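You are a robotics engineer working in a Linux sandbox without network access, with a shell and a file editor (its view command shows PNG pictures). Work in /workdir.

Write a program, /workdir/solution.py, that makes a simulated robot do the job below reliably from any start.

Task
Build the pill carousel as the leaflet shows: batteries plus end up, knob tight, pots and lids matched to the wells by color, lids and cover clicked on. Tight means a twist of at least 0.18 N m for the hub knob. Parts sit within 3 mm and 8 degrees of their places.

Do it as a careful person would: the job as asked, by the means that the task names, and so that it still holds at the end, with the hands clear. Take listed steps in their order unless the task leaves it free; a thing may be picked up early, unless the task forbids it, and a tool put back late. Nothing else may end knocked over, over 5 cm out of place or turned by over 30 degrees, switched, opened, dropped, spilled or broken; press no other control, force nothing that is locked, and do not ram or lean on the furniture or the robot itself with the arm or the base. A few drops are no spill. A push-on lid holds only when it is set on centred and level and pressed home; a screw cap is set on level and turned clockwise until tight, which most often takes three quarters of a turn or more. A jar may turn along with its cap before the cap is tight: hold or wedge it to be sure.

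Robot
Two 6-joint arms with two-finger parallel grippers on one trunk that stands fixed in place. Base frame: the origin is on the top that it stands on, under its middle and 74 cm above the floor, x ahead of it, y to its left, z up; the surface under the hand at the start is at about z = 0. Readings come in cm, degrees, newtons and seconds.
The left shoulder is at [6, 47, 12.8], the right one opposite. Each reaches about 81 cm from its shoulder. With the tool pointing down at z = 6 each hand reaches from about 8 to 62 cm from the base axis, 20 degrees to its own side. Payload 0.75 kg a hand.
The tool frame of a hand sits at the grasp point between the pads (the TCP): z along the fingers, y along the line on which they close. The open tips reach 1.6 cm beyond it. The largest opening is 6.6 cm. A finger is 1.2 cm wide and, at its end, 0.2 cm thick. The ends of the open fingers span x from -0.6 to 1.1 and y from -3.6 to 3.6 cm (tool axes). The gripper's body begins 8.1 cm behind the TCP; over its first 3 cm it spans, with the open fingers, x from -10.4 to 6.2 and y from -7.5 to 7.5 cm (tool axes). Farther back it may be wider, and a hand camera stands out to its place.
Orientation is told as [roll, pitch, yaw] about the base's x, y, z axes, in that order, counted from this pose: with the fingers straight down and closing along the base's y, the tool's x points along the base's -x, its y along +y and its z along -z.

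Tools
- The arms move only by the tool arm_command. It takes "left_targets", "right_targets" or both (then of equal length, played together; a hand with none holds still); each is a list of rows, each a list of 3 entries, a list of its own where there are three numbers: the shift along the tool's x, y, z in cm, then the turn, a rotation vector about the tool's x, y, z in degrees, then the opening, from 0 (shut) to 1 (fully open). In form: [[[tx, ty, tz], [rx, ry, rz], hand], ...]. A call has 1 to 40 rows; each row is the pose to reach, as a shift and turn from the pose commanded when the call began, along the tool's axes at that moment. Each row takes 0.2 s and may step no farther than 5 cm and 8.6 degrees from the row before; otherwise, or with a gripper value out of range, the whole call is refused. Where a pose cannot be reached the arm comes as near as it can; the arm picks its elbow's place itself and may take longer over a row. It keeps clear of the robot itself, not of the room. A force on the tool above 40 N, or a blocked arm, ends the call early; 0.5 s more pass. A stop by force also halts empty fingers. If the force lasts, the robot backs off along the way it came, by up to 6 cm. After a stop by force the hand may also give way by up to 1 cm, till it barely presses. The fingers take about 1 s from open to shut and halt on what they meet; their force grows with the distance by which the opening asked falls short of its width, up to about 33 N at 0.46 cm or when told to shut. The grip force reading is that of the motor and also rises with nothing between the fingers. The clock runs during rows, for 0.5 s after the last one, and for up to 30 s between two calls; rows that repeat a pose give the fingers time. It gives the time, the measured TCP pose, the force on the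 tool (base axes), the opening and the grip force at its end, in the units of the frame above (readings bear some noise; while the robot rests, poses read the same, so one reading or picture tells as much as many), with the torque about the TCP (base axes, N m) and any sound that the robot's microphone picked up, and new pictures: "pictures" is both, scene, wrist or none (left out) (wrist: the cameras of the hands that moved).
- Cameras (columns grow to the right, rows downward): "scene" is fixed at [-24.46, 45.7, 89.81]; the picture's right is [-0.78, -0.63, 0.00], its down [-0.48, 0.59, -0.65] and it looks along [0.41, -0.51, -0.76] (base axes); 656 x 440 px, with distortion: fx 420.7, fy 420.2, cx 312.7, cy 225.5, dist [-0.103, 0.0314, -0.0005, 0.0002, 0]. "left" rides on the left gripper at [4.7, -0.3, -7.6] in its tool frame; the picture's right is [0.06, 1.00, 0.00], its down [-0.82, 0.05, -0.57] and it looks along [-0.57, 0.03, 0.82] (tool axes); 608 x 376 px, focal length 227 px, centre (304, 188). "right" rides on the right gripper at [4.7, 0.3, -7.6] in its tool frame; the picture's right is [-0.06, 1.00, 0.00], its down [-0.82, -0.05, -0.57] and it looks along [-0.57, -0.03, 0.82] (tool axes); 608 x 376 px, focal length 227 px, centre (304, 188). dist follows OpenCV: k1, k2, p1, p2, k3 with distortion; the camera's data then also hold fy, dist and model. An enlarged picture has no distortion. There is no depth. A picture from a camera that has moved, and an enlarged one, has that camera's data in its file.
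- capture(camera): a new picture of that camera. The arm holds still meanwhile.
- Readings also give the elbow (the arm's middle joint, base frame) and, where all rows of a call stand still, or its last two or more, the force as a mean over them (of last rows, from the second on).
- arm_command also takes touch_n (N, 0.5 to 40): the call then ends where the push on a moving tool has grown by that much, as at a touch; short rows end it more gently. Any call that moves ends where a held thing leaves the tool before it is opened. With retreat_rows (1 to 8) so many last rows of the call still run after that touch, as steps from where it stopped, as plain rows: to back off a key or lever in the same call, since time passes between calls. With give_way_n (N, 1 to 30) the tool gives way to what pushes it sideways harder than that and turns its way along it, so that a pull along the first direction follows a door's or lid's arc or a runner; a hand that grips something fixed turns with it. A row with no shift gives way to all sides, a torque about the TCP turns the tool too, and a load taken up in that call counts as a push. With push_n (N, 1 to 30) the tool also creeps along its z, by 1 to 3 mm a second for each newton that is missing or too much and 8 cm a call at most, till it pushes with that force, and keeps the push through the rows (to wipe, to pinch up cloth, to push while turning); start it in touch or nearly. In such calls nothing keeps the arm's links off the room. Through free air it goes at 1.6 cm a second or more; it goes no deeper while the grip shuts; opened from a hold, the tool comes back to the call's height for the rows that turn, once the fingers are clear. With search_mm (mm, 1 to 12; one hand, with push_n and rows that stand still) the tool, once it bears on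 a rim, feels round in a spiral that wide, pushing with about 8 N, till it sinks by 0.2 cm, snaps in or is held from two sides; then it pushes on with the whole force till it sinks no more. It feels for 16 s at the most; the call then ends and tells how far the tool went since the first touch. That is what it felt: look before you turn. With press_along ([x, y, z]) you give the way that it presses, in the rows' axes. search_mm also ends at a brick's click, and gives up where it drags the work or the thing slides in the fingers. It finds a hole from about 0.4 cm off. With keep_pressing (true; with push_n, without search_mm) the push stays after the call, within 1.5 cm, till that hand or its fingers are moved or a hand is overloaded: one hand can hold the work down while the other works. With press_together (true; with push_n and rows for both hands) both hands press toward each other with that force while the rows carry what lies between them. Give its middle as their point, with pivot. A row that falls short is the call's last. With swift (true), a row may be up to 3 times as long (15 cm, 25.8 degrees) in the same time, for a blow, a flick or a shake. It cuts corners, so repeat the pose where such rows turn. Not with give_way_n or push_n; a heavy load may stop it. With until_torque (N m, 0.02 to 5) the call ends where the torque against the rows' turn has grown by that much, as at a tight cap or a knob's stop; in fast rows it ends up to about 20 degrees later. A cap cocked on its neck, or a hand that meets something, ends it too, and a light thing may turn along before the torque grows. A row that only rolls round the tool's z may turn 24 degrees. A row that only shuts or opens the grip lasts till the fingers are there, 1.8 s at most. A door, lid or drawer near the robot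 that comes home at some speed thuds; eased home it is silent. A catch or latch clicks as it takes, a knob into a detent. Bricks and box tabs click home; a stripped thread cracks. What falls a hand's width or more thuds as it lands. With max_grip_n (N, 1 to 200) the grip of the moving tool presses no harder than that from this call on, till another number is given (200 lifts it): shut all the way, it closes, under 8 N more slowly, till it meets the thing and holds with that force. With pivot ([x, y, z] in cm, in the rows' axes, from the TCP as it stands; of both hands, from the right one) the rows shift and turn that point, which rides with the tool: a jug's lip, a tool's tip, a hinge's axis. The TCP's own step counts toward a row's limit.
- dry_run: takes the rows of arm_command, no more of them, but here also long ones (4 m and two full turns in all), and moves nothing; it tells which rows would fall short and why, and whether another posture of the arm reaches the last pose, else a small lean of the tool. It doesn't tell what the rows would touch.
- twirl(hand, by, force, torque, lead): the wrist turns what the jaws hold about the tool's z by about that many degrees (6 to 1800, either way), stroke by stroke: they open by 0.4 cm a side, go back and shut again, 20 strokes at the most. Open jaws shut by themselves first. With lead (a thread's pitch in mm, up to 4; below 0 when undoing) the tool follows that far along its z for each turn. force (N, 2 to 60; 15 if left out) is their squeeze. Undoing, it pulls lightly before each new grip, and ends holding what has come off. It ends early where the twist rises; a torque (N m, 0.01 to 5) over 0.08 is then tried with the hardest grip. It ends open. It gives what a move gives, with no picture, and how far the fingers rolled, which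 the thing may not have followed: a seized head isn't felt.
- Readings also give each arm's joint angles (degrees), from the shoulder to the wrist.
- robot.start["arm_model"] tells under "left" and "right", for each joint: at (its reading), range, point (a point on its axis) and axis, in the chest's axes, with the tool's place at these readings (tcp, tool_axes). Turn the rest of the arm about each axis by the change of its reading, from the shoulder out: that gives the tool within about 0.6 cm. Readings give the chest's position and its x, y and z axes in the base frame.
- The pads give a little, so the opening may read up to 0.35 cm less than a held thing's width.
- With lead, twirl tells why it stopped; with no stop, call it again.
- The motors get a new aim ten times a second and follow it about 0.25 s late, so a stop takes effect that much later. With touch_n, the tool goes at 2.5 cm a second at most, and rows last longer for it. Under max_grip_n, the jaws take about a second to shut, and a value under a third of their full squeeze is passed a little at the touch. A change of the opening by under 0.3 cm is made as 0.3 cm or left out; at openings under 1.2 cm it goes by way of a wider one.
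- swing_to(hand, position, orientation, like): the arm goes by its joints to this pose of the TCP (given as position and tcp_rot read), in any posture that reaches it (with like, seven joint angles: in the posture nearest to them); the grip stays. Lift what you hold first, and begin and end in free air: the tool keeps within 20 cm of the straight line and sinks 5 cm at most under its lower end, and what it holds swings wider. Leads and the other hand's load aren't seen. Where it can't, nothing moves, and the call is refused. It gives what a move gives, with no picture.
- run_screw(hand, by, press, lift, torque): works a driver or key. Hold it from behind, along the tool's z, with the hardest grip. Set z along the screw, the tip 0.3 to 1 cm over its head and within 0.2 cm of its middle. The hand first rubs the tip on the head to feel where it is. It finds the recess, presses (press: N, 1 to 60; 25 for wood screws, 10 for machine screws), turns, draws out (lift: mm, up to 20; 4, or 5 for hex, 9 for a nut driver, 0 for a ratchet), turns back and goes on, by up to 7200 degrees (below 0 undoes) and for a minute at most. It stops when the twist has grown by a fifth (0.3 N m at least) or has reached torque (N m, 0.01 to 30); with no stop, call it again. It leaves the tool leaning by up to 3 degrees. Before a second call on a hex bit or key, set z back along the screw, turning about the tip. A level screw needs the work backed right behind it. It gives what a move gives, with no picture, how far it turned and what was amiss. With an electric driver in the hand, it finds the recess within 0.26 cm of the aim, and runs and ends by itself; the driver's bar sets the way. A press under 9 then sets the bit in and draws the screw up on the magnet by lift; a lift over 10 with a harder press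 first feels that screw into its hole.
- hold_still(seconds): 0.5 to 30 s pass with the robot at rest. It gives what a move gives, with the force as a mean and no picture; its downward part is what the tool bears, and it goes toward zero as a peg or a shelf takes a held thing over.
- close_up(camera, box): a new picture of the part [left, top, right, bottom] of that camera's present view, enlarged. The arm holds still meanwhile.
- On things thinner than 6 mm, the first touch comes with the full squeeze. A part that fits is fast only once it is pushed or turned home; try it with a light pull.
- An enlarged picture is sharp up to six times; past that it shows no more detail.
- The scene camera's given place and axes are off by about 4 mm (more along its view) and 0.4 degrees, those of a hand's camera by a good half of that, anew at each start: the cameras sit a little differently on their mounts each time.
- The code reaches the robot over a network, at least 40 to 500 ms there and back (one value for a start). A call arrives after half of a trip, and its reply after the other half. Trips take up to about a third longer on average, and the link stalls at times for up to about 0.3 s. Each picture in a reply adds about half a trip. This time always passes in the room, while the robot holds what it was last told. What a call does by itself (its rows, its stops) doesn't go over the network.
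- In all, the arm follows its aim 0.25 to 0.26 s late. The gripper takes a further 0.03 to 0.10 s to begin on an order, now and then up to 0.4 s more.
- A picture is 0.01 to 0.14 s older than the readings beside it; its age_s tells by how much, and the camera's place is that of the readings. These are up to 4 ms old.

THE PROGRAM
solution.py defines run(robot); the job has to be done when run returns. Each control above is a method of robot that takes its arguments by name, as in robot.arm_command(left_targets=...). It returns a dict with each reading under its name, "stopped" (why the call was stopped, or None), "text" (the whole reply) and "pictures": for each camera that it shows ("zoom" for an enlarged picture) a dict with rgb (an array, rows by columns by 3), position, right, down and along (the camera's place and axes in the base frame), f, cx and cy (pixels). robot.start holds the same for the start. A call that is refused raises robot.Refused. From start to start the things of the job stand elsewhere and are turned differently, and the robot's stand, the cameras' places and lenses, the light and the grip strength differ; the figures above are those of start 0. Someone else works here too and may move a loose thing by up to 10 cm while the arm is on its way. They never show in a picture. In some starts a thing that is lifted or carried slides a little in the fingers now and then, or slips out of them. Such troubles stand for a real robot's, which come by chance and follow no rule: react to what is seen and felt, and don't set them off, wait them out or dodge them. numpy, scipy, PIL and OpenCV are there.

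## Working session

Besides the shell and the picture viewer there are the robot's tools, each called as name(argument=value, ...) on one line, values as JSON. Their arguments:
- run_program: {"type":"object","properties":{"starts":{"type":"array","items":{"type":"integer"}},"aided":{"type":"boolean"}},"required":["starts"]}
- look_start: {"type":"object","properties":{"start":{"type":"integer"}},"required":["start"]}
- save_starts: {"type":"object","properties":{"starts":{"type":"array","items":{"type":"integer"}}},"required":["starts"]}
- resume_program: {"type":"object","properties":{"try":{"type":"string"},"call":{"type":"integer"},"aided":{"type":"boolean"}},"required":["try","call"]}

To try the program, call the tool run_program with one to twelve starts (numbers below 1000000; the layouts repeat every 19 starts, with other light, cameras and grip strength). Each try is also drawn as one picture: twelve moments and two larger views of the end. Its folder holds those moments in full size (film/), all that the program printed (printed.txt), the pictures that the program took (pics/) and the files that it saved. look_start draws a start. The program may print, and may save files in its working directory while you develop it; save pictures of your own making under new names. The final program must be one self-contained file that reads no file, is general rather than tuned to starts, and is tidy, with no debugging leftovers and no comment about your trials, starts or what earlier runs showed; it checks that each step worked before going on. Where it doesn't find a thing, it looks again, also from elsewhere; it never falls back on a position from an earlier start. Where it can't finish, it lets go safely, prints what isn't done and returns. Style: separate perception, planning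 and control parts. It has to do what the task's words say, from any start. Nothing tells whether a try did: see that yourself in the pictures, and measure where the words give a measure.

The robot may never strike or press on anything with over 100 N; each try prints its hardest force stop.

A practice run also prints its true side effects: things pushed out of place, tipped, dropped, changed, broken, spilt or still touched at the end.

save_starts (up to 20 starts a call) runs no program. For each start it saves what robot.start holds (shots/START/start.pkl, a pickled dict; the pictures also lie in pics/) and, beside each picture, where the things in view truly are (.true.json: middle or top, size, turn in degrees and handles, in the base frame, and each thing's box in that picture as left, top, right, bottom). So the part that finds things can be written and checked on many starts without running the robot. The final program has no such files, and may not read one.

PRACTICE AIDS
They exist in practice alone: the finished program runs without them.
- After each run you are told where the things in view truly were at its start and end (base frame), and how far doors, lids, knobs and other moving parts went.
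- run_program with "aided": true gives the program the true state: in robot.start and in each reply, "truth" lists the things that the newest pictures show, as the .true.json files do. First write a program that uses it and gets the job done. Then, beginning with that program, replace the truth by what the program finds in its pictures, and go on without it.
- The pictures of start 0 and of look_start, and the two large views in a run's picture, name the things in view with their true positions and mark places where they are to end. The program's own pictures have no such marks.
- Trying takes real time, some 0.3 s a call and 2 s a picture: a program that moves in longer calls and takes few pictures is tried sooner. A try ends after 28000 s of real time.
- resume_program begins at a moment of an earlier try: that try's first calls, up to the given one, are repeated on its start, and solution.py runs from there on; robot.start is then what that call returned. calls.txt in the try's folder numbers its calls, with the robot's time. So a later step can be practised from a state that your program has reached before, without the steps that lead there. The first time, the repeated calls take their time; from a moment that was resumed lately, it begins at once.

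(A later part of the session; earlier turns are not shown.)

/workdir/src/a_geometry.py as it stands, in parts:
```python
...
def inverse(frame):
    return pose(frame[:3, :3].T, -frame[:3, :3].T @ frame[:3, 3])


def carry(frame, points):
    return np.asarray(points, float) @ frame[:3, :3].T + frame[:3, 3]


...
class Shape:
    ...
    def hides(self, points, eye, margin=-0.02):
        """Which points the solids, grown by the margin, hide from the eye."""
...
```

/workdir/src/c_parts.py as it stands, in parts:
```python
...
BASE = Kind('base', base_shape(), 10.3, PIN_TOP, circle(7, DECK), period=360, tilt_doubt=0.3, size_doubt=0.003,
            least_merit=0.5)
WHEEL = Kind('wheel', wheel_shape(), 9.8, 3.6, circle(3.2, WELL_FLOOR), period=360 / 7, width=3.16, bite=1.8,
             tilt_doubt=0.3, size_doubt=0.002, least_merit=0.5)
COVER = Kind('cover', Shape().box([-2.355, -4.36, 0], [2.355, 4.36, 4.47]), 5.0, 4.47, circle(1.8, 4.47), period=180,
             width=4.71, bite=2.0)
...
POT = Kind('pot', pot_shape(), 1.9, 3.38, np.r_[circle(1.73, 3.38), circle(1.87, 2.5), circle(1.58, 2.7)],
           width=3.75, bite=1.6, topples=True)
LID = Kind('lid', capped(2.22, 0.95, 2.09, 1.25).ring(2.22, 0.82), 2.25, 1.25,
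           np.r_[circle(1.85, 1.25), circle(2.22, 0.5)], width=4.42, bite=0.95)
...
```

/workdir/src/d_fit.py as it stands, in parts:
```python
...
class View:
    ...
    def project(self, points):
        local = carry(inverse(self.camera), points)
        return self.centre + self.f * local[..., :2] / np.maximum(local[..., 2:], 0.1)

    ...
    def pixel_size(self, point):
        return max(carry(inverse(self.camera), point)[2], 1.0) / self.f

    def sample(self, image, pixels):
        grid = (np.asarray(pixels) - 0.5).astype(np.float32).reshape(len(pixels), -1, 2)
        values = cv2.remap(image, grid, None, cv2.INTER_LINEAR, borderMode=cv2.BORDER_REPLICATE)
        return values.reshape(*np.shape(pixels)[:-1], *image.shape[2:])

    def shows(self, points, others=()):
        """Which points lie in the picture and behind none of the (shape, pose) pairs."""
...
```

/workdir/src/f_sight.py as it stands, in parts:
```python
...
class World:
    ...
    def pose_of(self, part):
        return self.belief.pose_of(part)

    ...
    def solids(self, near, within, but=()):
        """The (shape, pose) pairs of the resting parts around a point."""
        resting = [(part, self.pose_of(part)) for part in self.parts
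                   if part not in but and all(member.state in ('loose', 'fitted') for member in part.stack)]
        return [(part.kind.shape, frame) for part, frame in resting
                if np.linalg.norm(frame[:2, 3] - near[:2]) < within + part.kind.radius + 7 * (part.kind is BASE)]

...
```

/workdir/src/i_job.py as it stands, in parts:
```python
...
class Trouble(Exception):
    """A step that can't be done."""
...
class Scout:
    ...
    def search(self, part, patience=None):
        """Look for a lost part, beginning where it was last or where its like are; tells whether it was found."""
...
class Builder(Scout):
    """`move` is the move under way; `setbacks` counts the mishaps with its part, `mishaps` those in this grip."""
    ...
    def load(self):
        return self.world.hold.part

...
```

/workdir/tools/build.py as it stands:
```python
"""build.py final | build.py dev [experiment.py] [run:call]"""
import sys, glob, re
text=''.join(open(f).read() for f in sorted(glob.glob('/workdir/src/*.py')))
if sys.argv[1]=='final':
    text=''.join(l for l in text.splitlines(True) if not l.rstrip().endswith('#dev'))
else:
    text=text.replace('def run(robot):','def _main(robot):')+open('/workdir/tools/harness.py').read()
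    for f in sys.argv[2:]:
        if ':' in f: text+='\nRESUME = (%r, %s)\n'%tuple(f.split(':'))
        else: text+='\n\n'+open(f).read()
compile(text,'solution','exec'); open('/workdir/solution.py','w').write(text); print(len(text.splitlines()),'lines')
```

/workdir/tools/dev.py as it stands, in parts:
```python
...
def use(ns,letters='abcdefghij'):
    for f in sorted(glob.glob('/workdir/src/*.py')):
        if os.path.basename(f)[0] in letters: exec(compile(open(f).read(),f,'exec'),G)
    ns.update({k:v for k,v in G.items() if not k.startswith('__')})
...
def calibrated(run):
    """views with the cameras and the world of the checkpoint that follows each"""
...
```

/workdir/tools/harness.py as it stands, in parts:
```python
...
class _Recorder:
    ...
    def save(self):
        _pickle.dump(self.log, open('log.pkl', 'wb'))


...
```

View /workdir/runs/038_start159/film.png

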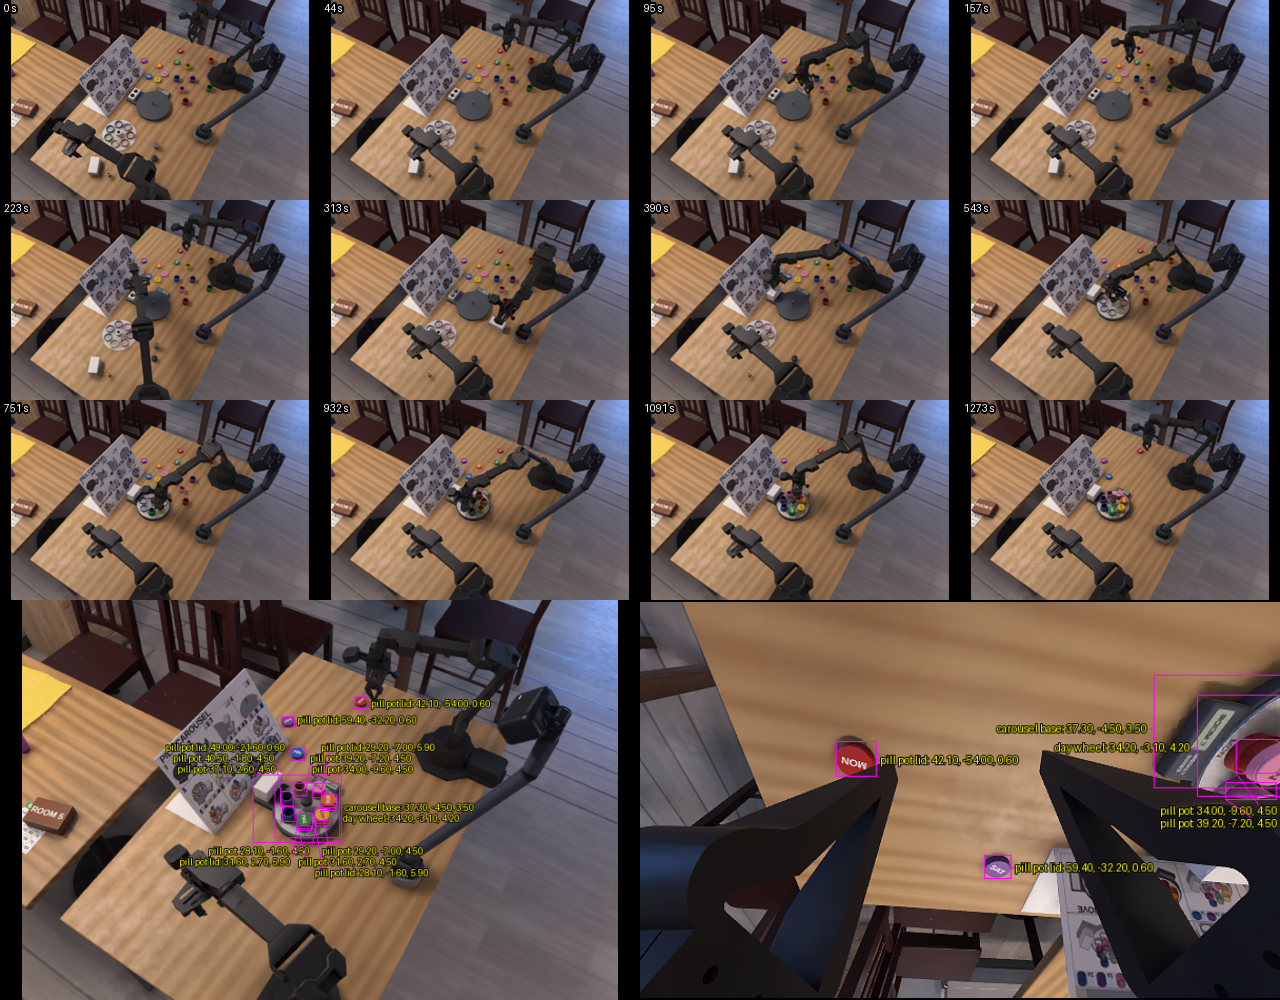

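```bash
cd /workdir && grep -n "def tint" -A22 src/d_fit.py; grep -n "def skin_tint" -A14 src/d_fit.py; sed -n 1,110p src/d_fit.py; cat tools/mock.py | head -60; ls runs/038_start159/pics | grep -v json | head -50 | tr '\n' ' '
```

```text
269:def tint(view, points):
270-    """Hue, saturation and brightness of the more colourful half of these points, or None if there are too few."""
271-    if len(points) < 4:
272-        return None
273-    rgb = view.sample(view.rgb, view.project(points)).astype(np.float32) / 255
274-    saturation = np.ptp(rgb, axis=1) / (rgb.max(1) + 0.1)
275-    middle = np.median(rgb[saturation >= np.median(saturation)], axis=0)
276-    return cv2.cvtColor(middle[None, None], cv2.COLOR_RGB2HSV)[0, 0]
277-
278-
279-def skin_tint(view, kind, frame, others=()):
280-    """The tint of what shows of a part, taken a little inside its outline."""
281-    skin = kind.skin[~kind.shape.hides(kind.skin, carry(inverse(frame), view.eye))]
282-    skin = skin[view.shows(carry(frame, skin), others)]
283-    return tint(view, carry(frame, skin * [0.8, 0.8, 1]))
279:def skin_tint(view, kind, frame, others=()):
280-    """The tint of what shows of a part, taken a little inside its outline."""
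281-    skin = kind.skin[~kind.shape.hides(kind.skin, carry(inverse(frame), view.eye))]
282-    skin = skin[view.shows(carry(frame, skin), others)]
283-    return tint(view, carry(frame, skin * [0.8, 0.8, 1]))


# ======================================================================================
# Perception: fitting a shape's edges to a picture.
# ======================================================================================

TABLE_DEPTH, TABLE_SIDE = 72.0, 72.0
VAGUE, RESTING, FIRM = (6, 6, 6, 2, 2, 2), (1.5, 1.5, 4, 1.5, 1.5, 0.4), (0.6, 0.6, 2, 0.3, 0.3, 0.15)


class View:
    """A picture without distortion, and the camera that took it."""

    def __init__(self, picture, source=None, gap=None):
        self.source, self.gap = source, gap
        self.rgb = np.ascontiguousarray(picture['rgb'])
        self.f, self.centre = picture['f'], np.array([picture['cx'], picture['cy']])
        self.height, self.width = self.rgb.shape[:2]
        axes = np.array([picture['right'], picture['down'], picture['along']], float).T
        self.read_camera = pose(Rotation.from_matrix(axes).as_matrix(), picture['position'])
        self.camera = self.read_camera
        self.blockers = []

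    @property
    @functools.lru_cache(maxsize=1)
    def lab(self):
        return cv2.cvtColor(self.rgb.astype(np.float32) / 255, cv2.COLOR_RGB2Lab)

    @property
    @functools.lru_cache(maxsize=1)
    def smooth(self):
        return cv2.GaussianBlur(self.lab, (0, 0), 0.8)

    @property
    def eye(self):
        return self.camera[:3, 3]

    def project(self, points):
        local = carry(inverse(self.camera), points)
        return self.centre + self.f * local[..., :2] / np.maximum(local[..., 2:], 0.1)

    def inside(self, pixels, border=2):
        return np.all((pixels > border) & (pixels < np.array([self.width, self.height]) - border), -1)

    def pixel_size(self, point):
        return max(carry(inverse(self.camera), point)[2], 1.0) / self.f

    def sample(self, image, pixels):
        grid = (np.asarray(pixels) - 0.5).astype(np.float32).reshape(len(pixels), -1, 2)
        values = cv2.remap(image, grid, None, cv2.INTER_LINEAR, borderMode=cv2.BORDER_REPLICATE)
        return values.reshape(*np.shape(pixels)[:-1], *image.shape[2:])

    def shows(self, points, others=()):
        """Which points lie in the picture and behind none of the (shape, pose) pairs."""
        seen = self.inside(self.project(points))
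        for shape, frame in itertools.chain(self.blockers, others):
            if seen.any():
                back = inverse(frame)
                seen[seen] = ~shape.hides(carry(back, points[seen]), carry(back, self.eye), 0.08)
        return seen

    @functools.lru_cache(maxsize=5)
    def edge_maps(self, scale):
        """For each of eight directions, how strong an edge runs that way within `scale` pixels."""
        small = cv2.resize(self.lab, None, fx=1 / scale, fy=1 / scale, interpolation=cv2.INTER_AREA)
        small = cv2.GaussianBlur(small, (0, 0), 0.6)
        gx, gy = (cv2.Sobel(small, cv2.CV_32F, *order) / 8 for order in ((1, 0), (0, 1)))
        xx, yy, xy = (gx * gx).sum(2), (gy * gy).sum(2), (gx * gy).sum(2)
        power = np.sqrt((xx - yy) ** 2 + 4 * xy ** 2)
        normal = 0.5 * np.arctan2(2 * xy, xx - yy)
        strength = power / (power + 9)
        maps = [strength * np.exp(4 * (np.cos(2 * (normal - k * np.pi / 8)) - 1)) for k in range(8)]
        maps = [cv2.GaussianBlur(m.astype(np.float32), (0, 0), 0.7) for m in maps]
        maps = [m - 0.7 * cv2.blur(m, (11, 11)) for m in maps]
        return np.pad(np.array(maps), ((0, 0), (1, 1), (1, 1)))

    def edge_strength(self, x, y, depth, directions, scale):
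        """The edge maps at points that are given in the camera's axes."""
        maps, zoom = self.edge_maps(scale), np.float32(self.f / scale) / np.maximum(depth, np.float32(0.1))
        columns = np.clip(np.float32(self.centre[0] / scale + 1) + x * zoom, 0, maps.shape[2] - 1).astype(np.int32)
        rows = np.clip(np.float32(self.centre[1] / scale + 1) + y * zoom, 0, maps.shape[1] - 1).astype(np.int32)
        return maps[directions, rows, columns]

    def has_edges(self, points, pixels):
        """Which points are in sight and have a fair share of edges within so many pixels."""
        strong = (self.edge_maps(2).max(0) > 0.2).astype(np.float32)
        size = int(pixels * 1.3) | 1
        near = cv2.blur(strong, (size, size)) * size
        return self.shows(points) & (self.sample(near, self.project(points) / 2 + 1) > 2.5)


class Fit:
    """A pose, the share of the shape's visible edges that the picture bears out, and the pose's information."""

    def __init__(self, frame, support=0.0, count=0, information=None):
        self.pose, self.support, self.count, self.information = frame, support, count, information


def visible_edges(view, shape, frame, others=(), spacing=4.0):
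    """The shape's edge points that the view shows, their pixels and the edges' normals in the picture."""
    eye = carry(inverse(frame), view.eye)
    local, along = shape.edges(eye, max(spacing * view.pixel_size(frame[:3, 3]), 0.05))
    keep = ~shape.hides(local, eye)
    keep[keep] = view.shows(carry(frame, local[keep]), others)
    local, along = local[keep], along[keep]
    pixels = view.project(carry(frame, local))
    tangents = unit(view.project(carry(frame, local + 0.01 * along)) - pixels + 1e-12)
    return local, pixels, np.c_[-tangents[:, 1], tangents[:, 0]]


"""kinematic dry run of the job from a checkpoint: mock.py RUN [CALL]"""
from dev import *
import traceback
use(globals())
class Robot:
    class Refused(Exception): pass
    def __init__(s):
        s.start=pickle.load(open('/workdir/shots/0/start.pkl','rb')); s.r={k:v for k,v in s.start.items() if k!='pictures'}; s.r['text']=''; s.r['stopped']=None
        s.aim={h:pose(Rotation.from_euler('xyz',s.r[h+'_tcp_rot'],degrees=True).as_matrix()@TOOL_DOWN,s.r[h+'_position']) for h in SIDES}; s.calls=0; s.time=0; s.strokes=0
    def out(s,h,**k):
        q=joints_for(h,s.aim[h]); T=tool_at(h,q+0.46*gravity_load(h,q))
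        s.r=dict(s.r,text='',stopped=None); s.r[h+'_position']=T[:3,3].tolist(); s.r[h+'_tcp_rot']=Rotation.from_matrix(T[:3,:3]@TOOL_DOWN).as_euler('xyz',degrees=True).tolist(); s.r[h+'_ft_torque']=[0,0,.5]; s.r.update(k); s.calls+=1
        return s.r
    def swing_to(s,hand,position,orientation,like):
        s.aim[hand]=pose(Rotation.from_euler('xyz',orientation,degrees=True).as_matrix()@TOOL_DOWN,position); return s.out(hand)
    def dry_run(s,**k): return {'text':''}
    def arm_command(s,**k):
        h='left' if 'left_targets' in k else 'right'; rows=k[h+'_targets']; assert 0<len(rows)<=40; last=np.eye(4)
        for t,r,g in rows:
            T=pose(turn(r),t); roll=abs(r[0])+abs(r[1])+np.abs(t).sum()<1e-6
            assert np.linalg.norm(T[:3,3]-last[:3,3])<=5 and angle_apart(T,last)<=(24 if roll else 8.6) and 0<=g<=1; last=T
        s.aim[h]=s.aim[h]@last; s.time+=.2*len(rows)+.5; extra={h+'_finger_gap':g*6.6 if g else (job.world.hold.part.kind.width-.12 if job.world.hold else 0)}
        if 'until_torque' in k:
            s.strokes+=1
            if s.strokes==7: extra['stopped']='torque'
        return s.out(h,**extra)
def main(ck,verbose=False,tweak=None):
    global job
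    G['checkpoint']=lambda *a:None; G['_traceback']=traceback
    G['note']=lambda *w:print(*[f'{x:.1f}' if isinstance(x,float) else x for x in w]) if any(k in str(w[0]) for k in (('MOVE',) if verbose else ())+('MISHAP','tight','Trace','SEARCH','INSPECT')) else None
    robot=Robot(); job=Builder(robot); w=loadworld(ck) if isinstance(ck,str) else ck
    for h in SIDES: w.belief.mean[w.belief.slots[h]]=0
    job.world=job.eyes.world=job.planner.world=w; job.eyes.belief=w.belief
    for a in job.arms.values(): a.belief=w.belief
    if tweak: tweak(w)
    e=job.eyes; e.take=lambda *a,**k:None; e.correct=lambda v:v; e.observe=lambda *a,**k:True; e.missing=lambda *a:[]; e.measure_hold=lambda *a:True
    e.measure_seated=lambda v,p:w.pose_of(p); job.fits_fingers=lambda kind:job.arm.opening==0
    press=Arm.press
    def fake(arm,point,force):
        if force>=17: job.link.sounds+='snap'
    Arm.press=fake; Arm.band=lambda s,j:np.zeros(6)
    moves=[]; adv=job.pick
    def pick(part):
        b=job.planner.berth(job.move.hand,job.move.take.tool,hand_points(min(part.kind.width+2*job.move.take.play,6.6))[0])
        if b<1.2: print('  berth',part,round(b,2),'cost',round(job.move.cost,1),'lean',round(lean_of(job.move.take.tool)))
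        moves.append((str(part),job.move.hand[0],round(job.move.cost,1),round(math.degrees(math.asin(job.move.leave.tool[2,0]))*-1),job.move.stop is not None)); adv(part)
    job.pick=pick
    insp=job.inspect; state=[0]
    def inspect():
        state[0]+=1; w.belief.mean[w.belief.slots[w.wheel][2]]=5 if state[0]==1 else 0
        return insp()
    job.inspect=inspect
    t=time.process_time()
    try: job.build()
    except Exception: traceback.print_exc()
    job.withdraw()
    print('calls',robot.calls,'time',round(robot.time),'cpu',round(time.process_time()-t),'moves',len(moves),'leans',[(m[0],m[3]) for m in moves if m[3]>12 or m[3]<0],'max cost',max([m[2] for m in moves]+[0]),'left',[str(p) for p,_ in job.steps() if p.state!='fitted'])
if __name__=='__main__':
    run=sys.argv[1]; cks=sorted(glob.glob(f'/workdir/runs/{run}/ck_*.pkl'),key=lambda f:int(f.split('_')[-1][:-4]))
    main(cks[min(1,len(cks)-1)],len(sys.argv)>2)
000_left.png 000_right.png 000_scene.png 005_zoom.png 009_zoom.png 012_zoom.png 014_zoom.png 017_zoom.png 019_zoom.png 022_zoom.png 024_zoom.png 027_zoom.png 029_zoom.png 030_zoom.png 034_zoom.png 037_zoom.png 039_zoom.png 042_zoom.png 044_zoom.png 047_zoom.png 049_zoom.png 052_zoom.png 054_zoom.png 058_zoom.png 061_zoom.png 063_zoom.png 069_zoom.png 072_zoom.png 074_zoom.png 078_zoom.png 081_zoom.png 083_zoom.png 086_zoom.png 088_zoom.png 090_zoom.png 093_zoom.png 096_zoom.png 099_zoom.png 102_zoom.png 113_zoom.png 116_zoom.png 123_zoom.png 125_zoom.png 138_zoom.png 142_zoom.png 148_zoom.png 150_zoom.png 158_zoom.png 162_zoom.png 168_zoom.png 
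```

```bash
cd /workdir && python - <<'EOF'
from PIL import Image
import glob
fs=sorted(glob.glob('runs/038_start159/pics/*zoom.png'))
sel=[f for f in fs if any(f.split('/')[-1].startswith(k) for k in ('589','599','605','607','614','623','627','629','633'))]
W,H=456,282
im=Image.new('RGB',(W*3,H*3))
for i,f in enumerate(sel): im.paste(Image.open(f).resize((W,H)),(i%3*W,i//3*H))
im.save('view/a.png'); print(sel)
EOF
```

```text
['runs/038_start159/pics/589_zoom.png', 'runs/038_start159/pics/599_zoom.png', 'runs/038_start159/pics/605_zoom.png', 'runs/038_start159/pics/607_zoom.png', 'runs/038_start159/pics/614_zoom.png', 'runs/038_start159/pics/623_zoom.png', 'runs/038_start159/pics/627_zoom.png', 'runs/038_start159/pics/629_zoom.png', 'runs/038_start159/pics/633_zoom.png']
```

View /workdir/view/a.png

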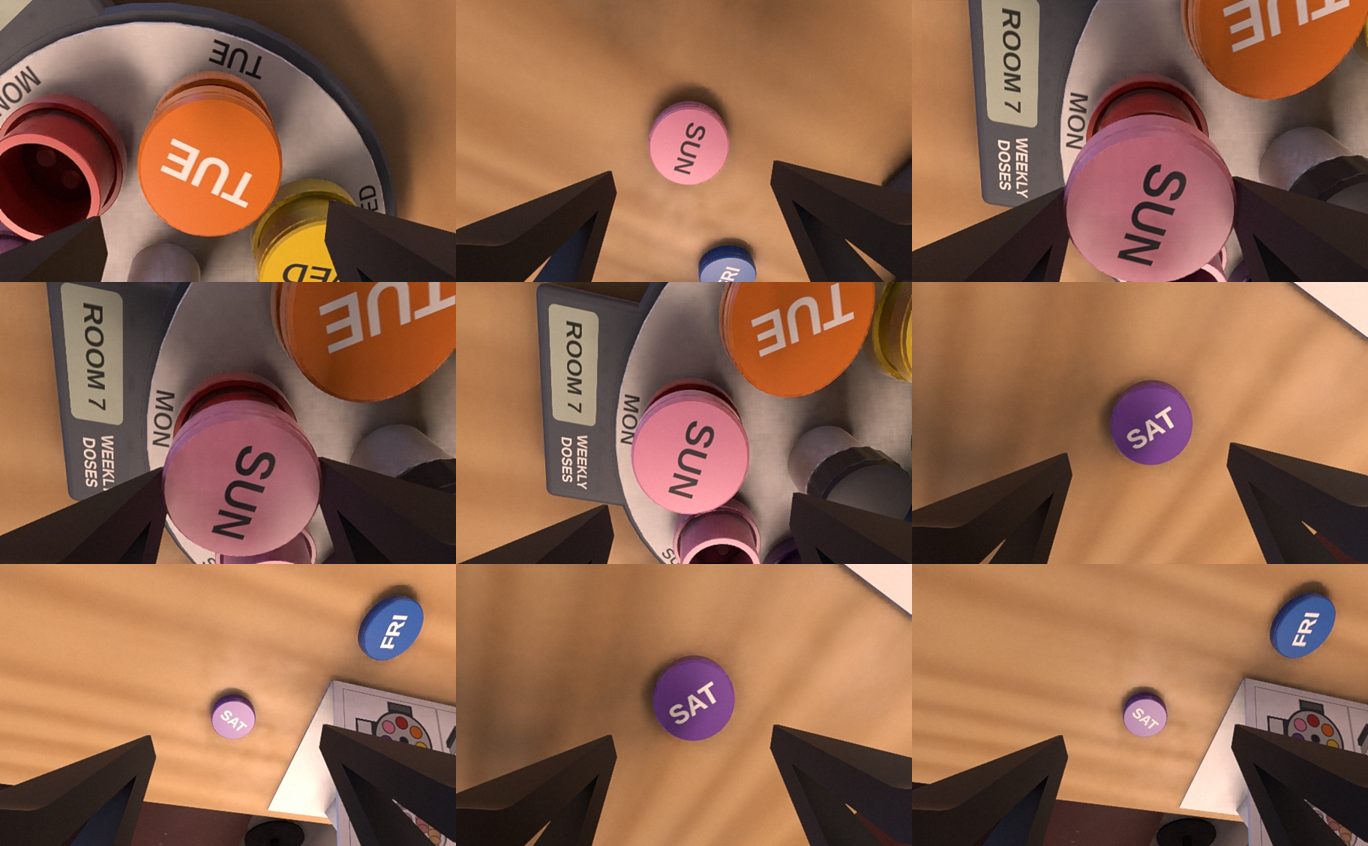

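```bash
cd /workdir && cat > tools/tints.py <<'EOF'
import glob,re,colorsys,numpy as np,pickle
rows=[]
for f in sorted(glob.glob('/workdir/runs/*/notes.txt')):
    run=f.split('/')[-2]
    for l in open(f):
        m=re.search(r'\] +(observe|in hand|found|cand) (?:(\w+) )?(pot|lid|wheel|cover|base)\b(.*)',l)
        if not m: continue
        t=re.findall(r'\[ *([\d.]+) +([\d.]+) +([\d.]+) *\]',m.group(4))
        if 'tint None' in l or not t or (m.group(1) in('observe','in hand') and 'tint' not in l): continue
        s=re.search(r'sup ([\d.]+)',l); src=re.search(r' (left|right|scene) ',l)
        rows.append((run,m.group(1),m.group(2),m.group(3),src and src.group(1),float(s.group(1)) if s else 0,*map(float,t[-1])))
pickle.dump(rows,open('/tmp/tints.pkl','wb'))
print(len(rows),len({r[0] for r in rows}),len({r[0].split('start')[1] for r in rows}))
import collections
for kind in('lid','pot'):
  for what in('found','observe','in hand'):
    for c in('red','orange','yellow','green','blue','purple','pink'):
        a=np.array([r[6:] for r in rows if r[3]==kind and r[1]==what and r[2]==c and (r[5]>.45)])
        if not len(a): continue
        h0={'red':0,'orange':22,'yellow':45,'green':124,'blue':222,'purple':272,'pink':335}[c]
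        a[:,0]=(a[:,0]-h0+180)%360-180+h0
        print(kind,what.ljust(8),c.ljust(7),len(a),*[np.percentile(a[:,k],[0,2,50,98,100]).round(2 if k else 0) for k in range(3)])
EOF
python tools/tints.py; du -sh runs; ls runs | wc -l; ls -d runs/*/pics | wc -l; ls runs/*/log.pkl | wc -l; cat tools/dev.py
```

```text
14167 84 59
lid found    red     84 [-2. -2.  1. 12. 14.] [0.32 0.38 0.63 0.72 0.75] [0.28 0.37 0.67 0.81 0.89]
lid found    orange  80 [18. 19. 22. 25. 25.] [0.35 0.37 0.62 0.79 0.82] [0.4  0.43 0.78 0.99 1.  ]
lid found    yellow  81 [39. 42. 47. 52. 53.] [0.43 0.55 0.76 0.82 0.84] [0.35 0.37 0.81 0.99 1.  ]
lid found    green   84 [ 38.  60. 124. 139. 141.] [0.19 0.2  0.36 0.54 0.57] [0.24 0.27 0.52 0.7  0.71]
lid found    blue    85 [218. 218. 224. 235. 239.] [0.18 0.2  0.41 0.7  0.71] [0.46 0.48 0.72 0.92 0.99]
lid found    purple  78 [258. 261. 272. 320. 327.] [0.18 0.19 0.31 0.54 0.55] [0.3  0.33 0.67 0.84 0.87]
lid found    pink    80 [318. 321. 338. 351. 355.] [0.21 0.24 0.32 0.41 0.42] [0.41 0.43 0.75 0.96 0.98]
lid observe  red     157 [-2. -0.  2.  3. 14.] [0.42 0.55 0.74 0.78 0.79] [0.46 0.51 0.62 0.77 0.82]
lid observe  orange  156 [20. 21. 25. 27. 28.] [0.51 0.55 0.82 0.85 0.87] [0.53 0.61 0.76 0.92 0.99]
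lid observe  yellow  163 [42. 43. 47. 51. 53.] [0.54 0.68 0.77 0.85 0.85] [0.55 0.6  0.78 0.95 1.  ]
lid observe  green   166 [107. 115. 126. 134. 136.] [0.31 0.33 0.47 0.59 0.61] [0.32 0.36 0.48 0.62 0.64]
lid observe  blue    152 [217. 218. 220. 224. 228.] [0.3  0.35 0.62 0.74 0.74] [0.44 0.46 0.61 0.83 0.9 ]
lid observe  purple  136 [261. 264. 275. 285. 287.] [0.25 0.3  0.5  0.57 0.58] [0.4  0.43 0.56 0.75 0.85]
lid observe  pink    128 [322. 326. 340. 347. 349.] [0.23 0.28 0.36 0.41 0.43] [0.6  0.63 0.79 0.99 1.  ]
lid in hand  red     144 [-3. -2.  1.  3.  4.] [0.66 0.68 0.77 0.83 0.86] [0.22 0.27 0.4  0.61 0.67]
lid in hand  orange  145 [19. 20. 24. 27. 28.] [0.53 0.53 0.79 0.88 0.91] [0.32 0.35 0.57 0.8  0.83]
lid in hand  yellow  150 [42. 42. 47. 52. 53.] [0.67 0.69 0.8  0.88 0.89] [0.33 0.36 0.53 0.69 0.71]
lid in hand  green   150 [108. 118. 130. 137. 144.] [0.42 0.44 0.58 0.66 0.67] [0.16 0.18 0.24 0.45 0.47]
lid in hand  blue    138 [217. 217. 219. 223. 223.] [0.51 0.54 0.71 0.81 0.82] [0.22 0.25 0.46 0.61 0.64]
lid in hand  purple  140 [258. 260. 272. 286. 294.] [0.25 0.25 0.47 0.62 0.63] [0.22 0.23 0.45 0.65 0.68]
lid in hand  pink    126 [310. 325. 339. 347. 355.] [0.32 0.33 0.39 0.44 0.44] [0.39 0.42 0.59 0.76 0.78]
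pot found    red     88 [-2. -2.  1.  7.  9.] [0.71 0.72 0.88 0.96 0.98] [0.16 0.16 0.25 0.61 0.65]
pot found    orange  81 [16. 17. 21. 26. 26.] [0.74 0.8  0.93 0.98 1.  ] [0.2  0.21 0.3  0.65 0.8 ]
pot found    yellow  81 [38. 39. 43. 49. 51.] [0.77 0.79 0.92 0.97 1.  ] [0.19 0.21 0.3  0.61 0.73]
pot found    green   100 [ 97. 102. 120. 133. 136.] [0.39 0.45 0.6  0.71 0.77] [0.1  0.1  0.16 0.5  0.54]
pot found    blue    84 [217. 218. 223. 228. 228.] [0.56 0.6  0.8  0.9  0.92] [0.16 0.16 0.22 0.59 0.68]
pot found    purple  81 [261. 261. 272. 287. 291.] [0.46 0.48 0.66 0.86 0.88] [0.11 0.12 0.19 0.55 0.66]
pot found    pink    80 [319. 322. 339. 346. 348.] [0.32 0.36 0.58 0.65 0.71] [0.11 0.19 0.26 0.53 0.56]
pot observe  red     104 [-6. -4.  1.  5.  6.] [0.49 0.53 0.83 0.91 0.92] [0.17 0.18 0.28 0.57 0.69]
pot observe  orange  135 [16. 18. 23. 27. 27.] [0.58 0.69 0.91 0.96 0.97] [0.21 0.24 0.35 0.71 0.79]
pot observe  yellow  129 [36. 38. 44. 50. 51.] [0.59 0.68 0.9  0.95 0.96] [0.22 0.24 0.33 0.63 0.84]
pot observe  green   146 [ 94. 104. 123. 143. 156.] [0.29 0.32 0.58 0.7  0.81] [0.1  0.11 0.19 0.46 0.55]
pot observe  blue    121 [214. 216. 222. 228. 230.] [0.41 0.48 0.76 0.89 0.91] [0.16 0.17 0.25 0.57 0.62]
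pot observe  purple  119 [253. 258. 271. 282. 288.] [0.39 0.47 0.62 0.74 0.77] [0.13 0.15 0.21 0.52 0.6 ]
pot observe  pink    110 [286. 296. 340. 350. 359.] [0.28 0.32 0.5  0.64 0.64] [0.19 0.2  0.29 0.68 0.72]
pot in hand  red     113 [-3. -3.  0.  4.  4.] [0.69 0.75 0.86 0.92 0.93] [0.14 0.15 0.21 0.58 0.58]
pot in hand  orange  145 [16. 18. 21. 26. 27.] [0.87 0.89 0.93 0.96 0.97] [0.18 0.2  0.26 0.41 0.49]
pot in hand  yellow  148 [39. 40. 46. 51. 56.] [0.8  0.82 0.9  0.97 0.99] [0.15 0.16 0.24 0.38 0.42]
pot in hand  green   153 [116. 120. 130. 143. 148.] [0.56 0.59 0.69 0.78 0.81] [0.09 0.09 0.12 0.2  0.24]
pot in hand  blue    123 [215. 217. 221. 224. 225.] [0.7  0.71 0.86 0.92 0.93] [0.12 0.15 0.22 0.47 0.59]
pot in hand  purple  121 [253. 255. 269. 279. 281.] [0.54 0.58 0.68 0.8  0.81] [0.12 0.14 0.18 0.37 0.37]
pot in hand  pink    118 [326. 328. 337. 342. 346.] [0.41 0.47 0.62 0.68 0.7 ] [0.13 0.13 0.18 0.34 0.51]
4.4G	runs
139
139
116
import sys, json, glob, pickle, os, time
import numpy as np, cv2
from PIL import Image
np.set_printoptions(precision=2,suppress=True,linewidth=170)
def loadpic(path):
    path=path.replace('.png','').replace('.json','')
    j=json.load(open(path+'.json')); j['rgb']=np.array(Image.open(path+'.png').convert('RGB')); return j
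import types
_m=types.ModuleType('src'); sys.modules['src']=_m; G=_m.__dict__
G['note']=lambda *a:None
def use(ns,letters='abcdefghij'):
    for f in sorted(glob.glob('/workdir/src/*.py')):
        if os.path.basename(f)[0] in letters: exec(compile(open(f).read(),f,'exec'),G)
    ns.update({k:v for k,v in G.items() if not k.startswith('__')})
def draw(view,items,sc=2,others=(),r=12):
    im=cv2.resize(view.rgb,None,fx=sc,fy=sc,interpolation=cv2.INTER_CUBIC)
    cols=[(0,255,0),(255,0,255),(0,255,255),(255,255,0),(255,0,0)]
    for k,(shape,frame) in enumerate(items):
        _,px,_=G['visible_edges'](view,shape,frame,others)
        for u,v in px: cv2.circle(im,(int((u*sc-.5)*16),int((v*sc-.5)*16)),r,cols[k%5],-1,cv2.LINE_AA,4)
    return im
def label(im,t,y=14,x=3):
    im=np.ascontiguousarray(im); cv2.putText(im,t,(int(x),int(y)),0,.45,(0,0,0),3); cv2.putText(im,t,(int(x),int(y)),0,.45,(255,255,0),1); return im
def mont(ims,cols,out='/workdir/view/a.png'):
    h=max(i.shape[0] for i in ims); w=max(i.shape[1] for i in ims); rows=-(-len(ims)//cols)
    M=np.zeros((rows*h,cols*w,3),np.uint8)
    for k,i in enumerate(ims): M[k//cols*h:k//cols*h+i.shape[0],k%cols*w:k%cols*w+i.shape[1]]=i
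    Image.fromarray(M).save(out)
def getviews(run):
    """views of a run; v.call is the call number"""
    L=pickle.load(open(run+'/log.pkl','rb')); files=sorted(f for f in glob.glob(run+'/pics/*.png') if not os.path.basename(f).startswith('000')); out=[]; last=L[0][2]
    files=files[len(files)-sum(len(r.get('pictures',())) for _,_,r in L[1:]):]
    for n,(name,k,r) in enumerate(L[1:],1):
        if 'left_position' in r: last=r
        for cam in r.get('pictures',()):
            f=files.pop(0); h=k.get('camera',cam)
            v=G['View'](loadpic(f),h); v.name=f.split('/')[-1][:-4]; v.source=h; v.call=n
            if h!='scene':
                v.gap=last[h+'_finger_gap']; v.blockers=[(G['fingers_shape'](v.gap),v.camera@G['inverse'](G['MOUNTS'][h]))]
            out.append(v)
    return out
def plot(curves,w=420,h=260,title=''):
    im=np.full((h,w,3),255,np.uint8); xs=np.concatenate([np.asarray(c[0],float) for c in curves]); ys=np.concatenate([np.asarray(c[1],float) for c in curves])
    x0,x1,y0,y1=xs.min(),xs.max()+1e-6,ys.min(),ys.max()+1e-6; cols=[(200,0,0),(0,130,0),(0,0,220),(200,120,0),(150,0,180),(0,150,150)]
    P=lambda x,y:(int(35+(x-x0)/(x1-x0)*(w-45)),int(h-20-(y-y0)/(y1-y0)*(h-40)))
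    if y0<0<y1: cv2.line(im,P(x0,0),P(x1,0),(190,190,190))
    for k,c in enumerate(curves):
        pts=[P(x,y) for x,y in zip(c[0],c[1])]
        for p in pts: cv2.circle(im,p,2,cols[k%6],-1)
        if len(c)<3: cv2.polylines(im,[np.array(pts)],False,cols[k%6],1,cv2.LINE_AA)
    for t,p in ((f'{y1:.2f}',(0,22)),(f'{y0:.2f}',(0,h-20)),(f'{x0:.1f}',(30,h-4)),(f'{x1:.1f}',(w-45,h-4)),(title,(100,12))): cv2.putText(im,t,p,0,.4,(0,0,0),1)
    return im
def calibrated(run):
    """views with the cameras and the world of the checkpoint that follows each"""
    V=getviews('/workdir/runs/'+run); cks=sorted((int(f.split('_')[-1][:-4]),f) for f in glob.glob(f'/workdir/runs/{run}/ck_*.pkl'))
    first=open(f'/workdir/runs/{run}/notes.txt').readline(); off=int(first.split()[4]) if first.startswith('[0 p0 0s] CHECKPOINT') else 0
    for v in V:
        f=next((f for n,f in cks if n>=v.call+off),cks[-1][1]); v.world=loadworld(f)
        v.camera=v.world.belief.camera(v.source,v.read_camera)
        if v.source!='scene': v.tool=v.camera@G['inverse'](v.world.belief.mount(v.source)); v.blockers=[(G['fingers_shape'](v.gap),v.tool)]
    return V
def loadworld(f):
    state=pickle.load(open(f,'rb')); world=G['World']()
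    world.belief.mean, world.belief.spread = state['mean'], state['spread']
    world.belief.slots = {k if isinstance(k, str) else world.parts[k]: v for k, v in state['slots'].items()}
    for part, values in zip(world.parts, state['parts']):
        vars(part).update(values); part.carrier = None if values.get('carrier') is None else world.parts[values['carrier']]
    return world
```

```bash
cd /workdir && cat > exp/survey.py <<'EOF'
def _stop(self, part, seat):
    raise Trouble('enough')
Builder.install = _stop
Builder.withdraw = lambda self: None
EOF
python tools/build.py dev exp/survey.py; cat > tools/col1.py <<'EOF'
from dev import *
use(globals())
import colorsys
def raw(view,kind,frame,others=()):
    skin = kind.skin[~kind.shape.hides(kind.skin, carry(inverse(frame), view.eye))]
    skin = skin[view.shows(carry(frame, skin), others)]
    if len(skin)<4: return None
    pts=carry(frame, skin * [0.8, 0.8, 1])
    return view.sample(view.rgb, view.project(pts)).astype(np.float32)/255, skin
out={}
if os.path.exists('/tmp/col.pkl'): out=pickle.load(open('/tmp/col.pkl','rb'))
seen={k.split('start')[1] for k in out}
for d in sorted(glob.glob('/workdir/runs/*'),reverse=True):
    run=d.split('/')[-1]; st=run.split('start')[1]
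    if st in seen or not os.path.exists(d+'/log.pkl') or not glob.glob(d+'/ck_*.pkl'): continue
    if open(d+'/notes.txt').readline().startswith('[0 p0 0s] CHECKPOINT'): continue
    try: V=calibrated(run)
    except Exception as e: print(run,'ERR',e); continue
    seen.add(st); rows=[]
    first=min(int(f.split('_')[-1][:-4]) for f in glob.glob(d+'/ck_*.pkl'))
    for v in V:
        if v.source=='scene' or v.call>first: continue
        w=v.world
        for p in w.parts:
            if p.state!='loose' or p.kind not in (POT,LID,WHEEL,COVER,BASE): continue
            fr=w.pose_of(p); r=raw(v,p.kind,fr,w.solids(fr[:3,3],p.kind.radius+5,[p]))
            if r is not None: rows.append(dict(view=v.name,src=v.source,kind=p.kind.name,colour=p.colour,rgb=r[0],skin=r[1],sight=fr[:3,3]-v.eye,px=v.pixel_size(fr[:3,3])))
    out[run]=rows; print(run,len(rows),flush=True)
pickle.dump(out,open('/tmp/col.pkl','wb'))
EOF
cd tools && time python col1.py | tr '\n' ' '
```

```text
2341 lines
036_start148 81 036_start147 76 036_start144 84 036_start142 81 034_start30 83 034_start27 75 034_start19 84 034_start111 87 033_start22 82 032_start26 79 032_start140 82 032_start121 77 032_start113 81 032_start110 86 032_start100 80 029_start31 65 029_start28 64 029_start23 70 029_start21 63 028_start98 64 028_start96 65 028_start95 73 028_start112 63 028_start107 65 028_start106 72 028_start105 73 028_start104 63 028_start101 67 027_start94 70 027_start92 66 027_start90 62 027_start89 67 027_start88 66 027_start87 68 027_start86 73 027_start84 66 027_start83 62 027_start82 67 027_start80 67 027_start78 65 025_start74 64 025_start72 64 025_start66 64 025_start62 68 025_start60 64 025_start59 66 025_start58 66 025_start57 73 020_start20 65 018_start41 65 018_start37 68 018_start36 64 018_start34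 59 018_start29 65 017_start35 68 017_start24 69 015_start6 61 015_start2 65 015_start14 63 
real	1m26.908s
user	1m20.314s
sys	0m2.472s
```

run_program(starts=[159])

```text
start 159: the program ran to its end; ended at 119 s after 59 calls; force stops 0; side effects: none; picture: runs/039_start159/film.png
truly, at the start (base frame, cm): carousel base middle [37.3, -4.5, 3.5], turned 0.0 degrees; battery middle [19.0, 19.3, 2.5], turned -99.0 degrees; battery middle [24.0, 33.4, 2.5], turned 130.0 degrees; pill pot middle [18.6, -15.4, 1.7], turned 45.0 degrees; pill pot middle [19.0, -55.3, 1.7], turned 101.0 degrees; pill pot middle [30.3, -42.0, 1.7], turned -94.0 degrees; pill pot middle [10.2, -32.4, 1.7], turned 167.0 degrees; pill pot middle [31.7, -28.7, 1.7], turned -84.0 degrees; pill pot middle [22.5, -33.4, 1.7], turned 59.0 degrees; pill pot middle [24.8, -22.5, 1.7], turned 146.0 degrees; brass bushing middle [31.5, 45.8, 1.9], turned 5.0 degrees; day wheel middle [41.0, 23.5, 1.8], turned -65.0 degrees; pill pot lid middle [42.1, -54.0, 0.6], turned -100.0 degrees; pill pot lid middle [48.0, -33.3, 0.6], turned -104.0 degrees; pill pot lid middle [42.6, -22.2, 0.6], turned -89.0 degrees; pill pot lid middle [39.1, -42.8, 0.6], turned -94.0 degrees
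truly, at the end (base frame, cm): carousel base middle [37.3, -4.5, 3.5], turned 0.0 degrees; battery middle [19.0, 19.3, 2.5], turned -99.0 degrees; battery middle [24.0, 33.4, 2.5], turned 130.0 degrees; pill pot middle [18.6, -15.4, 1.7], turned 45.0 degrees; pill pot middle [19.0, -55.3, 1.7], turned 101.0 degrees; pill pot middle [30.3, -42.0, 1.7], turned -94.0 degrees; pill pot middle [10.2, -32.4, 1.7], turned 167.0 degrees; pill pot middle [31.7, -28.7, 1.7], turned -84.0 degrees; pill pot middle [22.5, -33.4, 1.7], turned 59.0 degrees; pill pot middle [24.8, -22.5, 1.7], turned 146.0 degrees; brass bushing middle [31.5, 45.8, 1.9], turned 5.0 degrees; day wheel middle [41.0, 23.5, 1.8], turned -65.0 degrees; pill pot lid middle [42.1, -54.0, 0.6], turned -100.0 degrees; pill pot lid middle [48.0, -33.3, 0.6], turned -104.0 degrees; pill pot lid middle [42.6, -22.2, 0.6], turned -89.0 degrees; pill pot lid middle [39.1, -42.8, 0.6], turned -94.0 degrees
Stopped: enough. Not fitted: battery, battery, cover, bushing, wheel, knob, green pot, yellow pot, orange pot, red pot, pink pot, purple pot, blue pot, green lid, yellow lid, orange lid, red lid, pink lid, purple lid, blue lid.
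```

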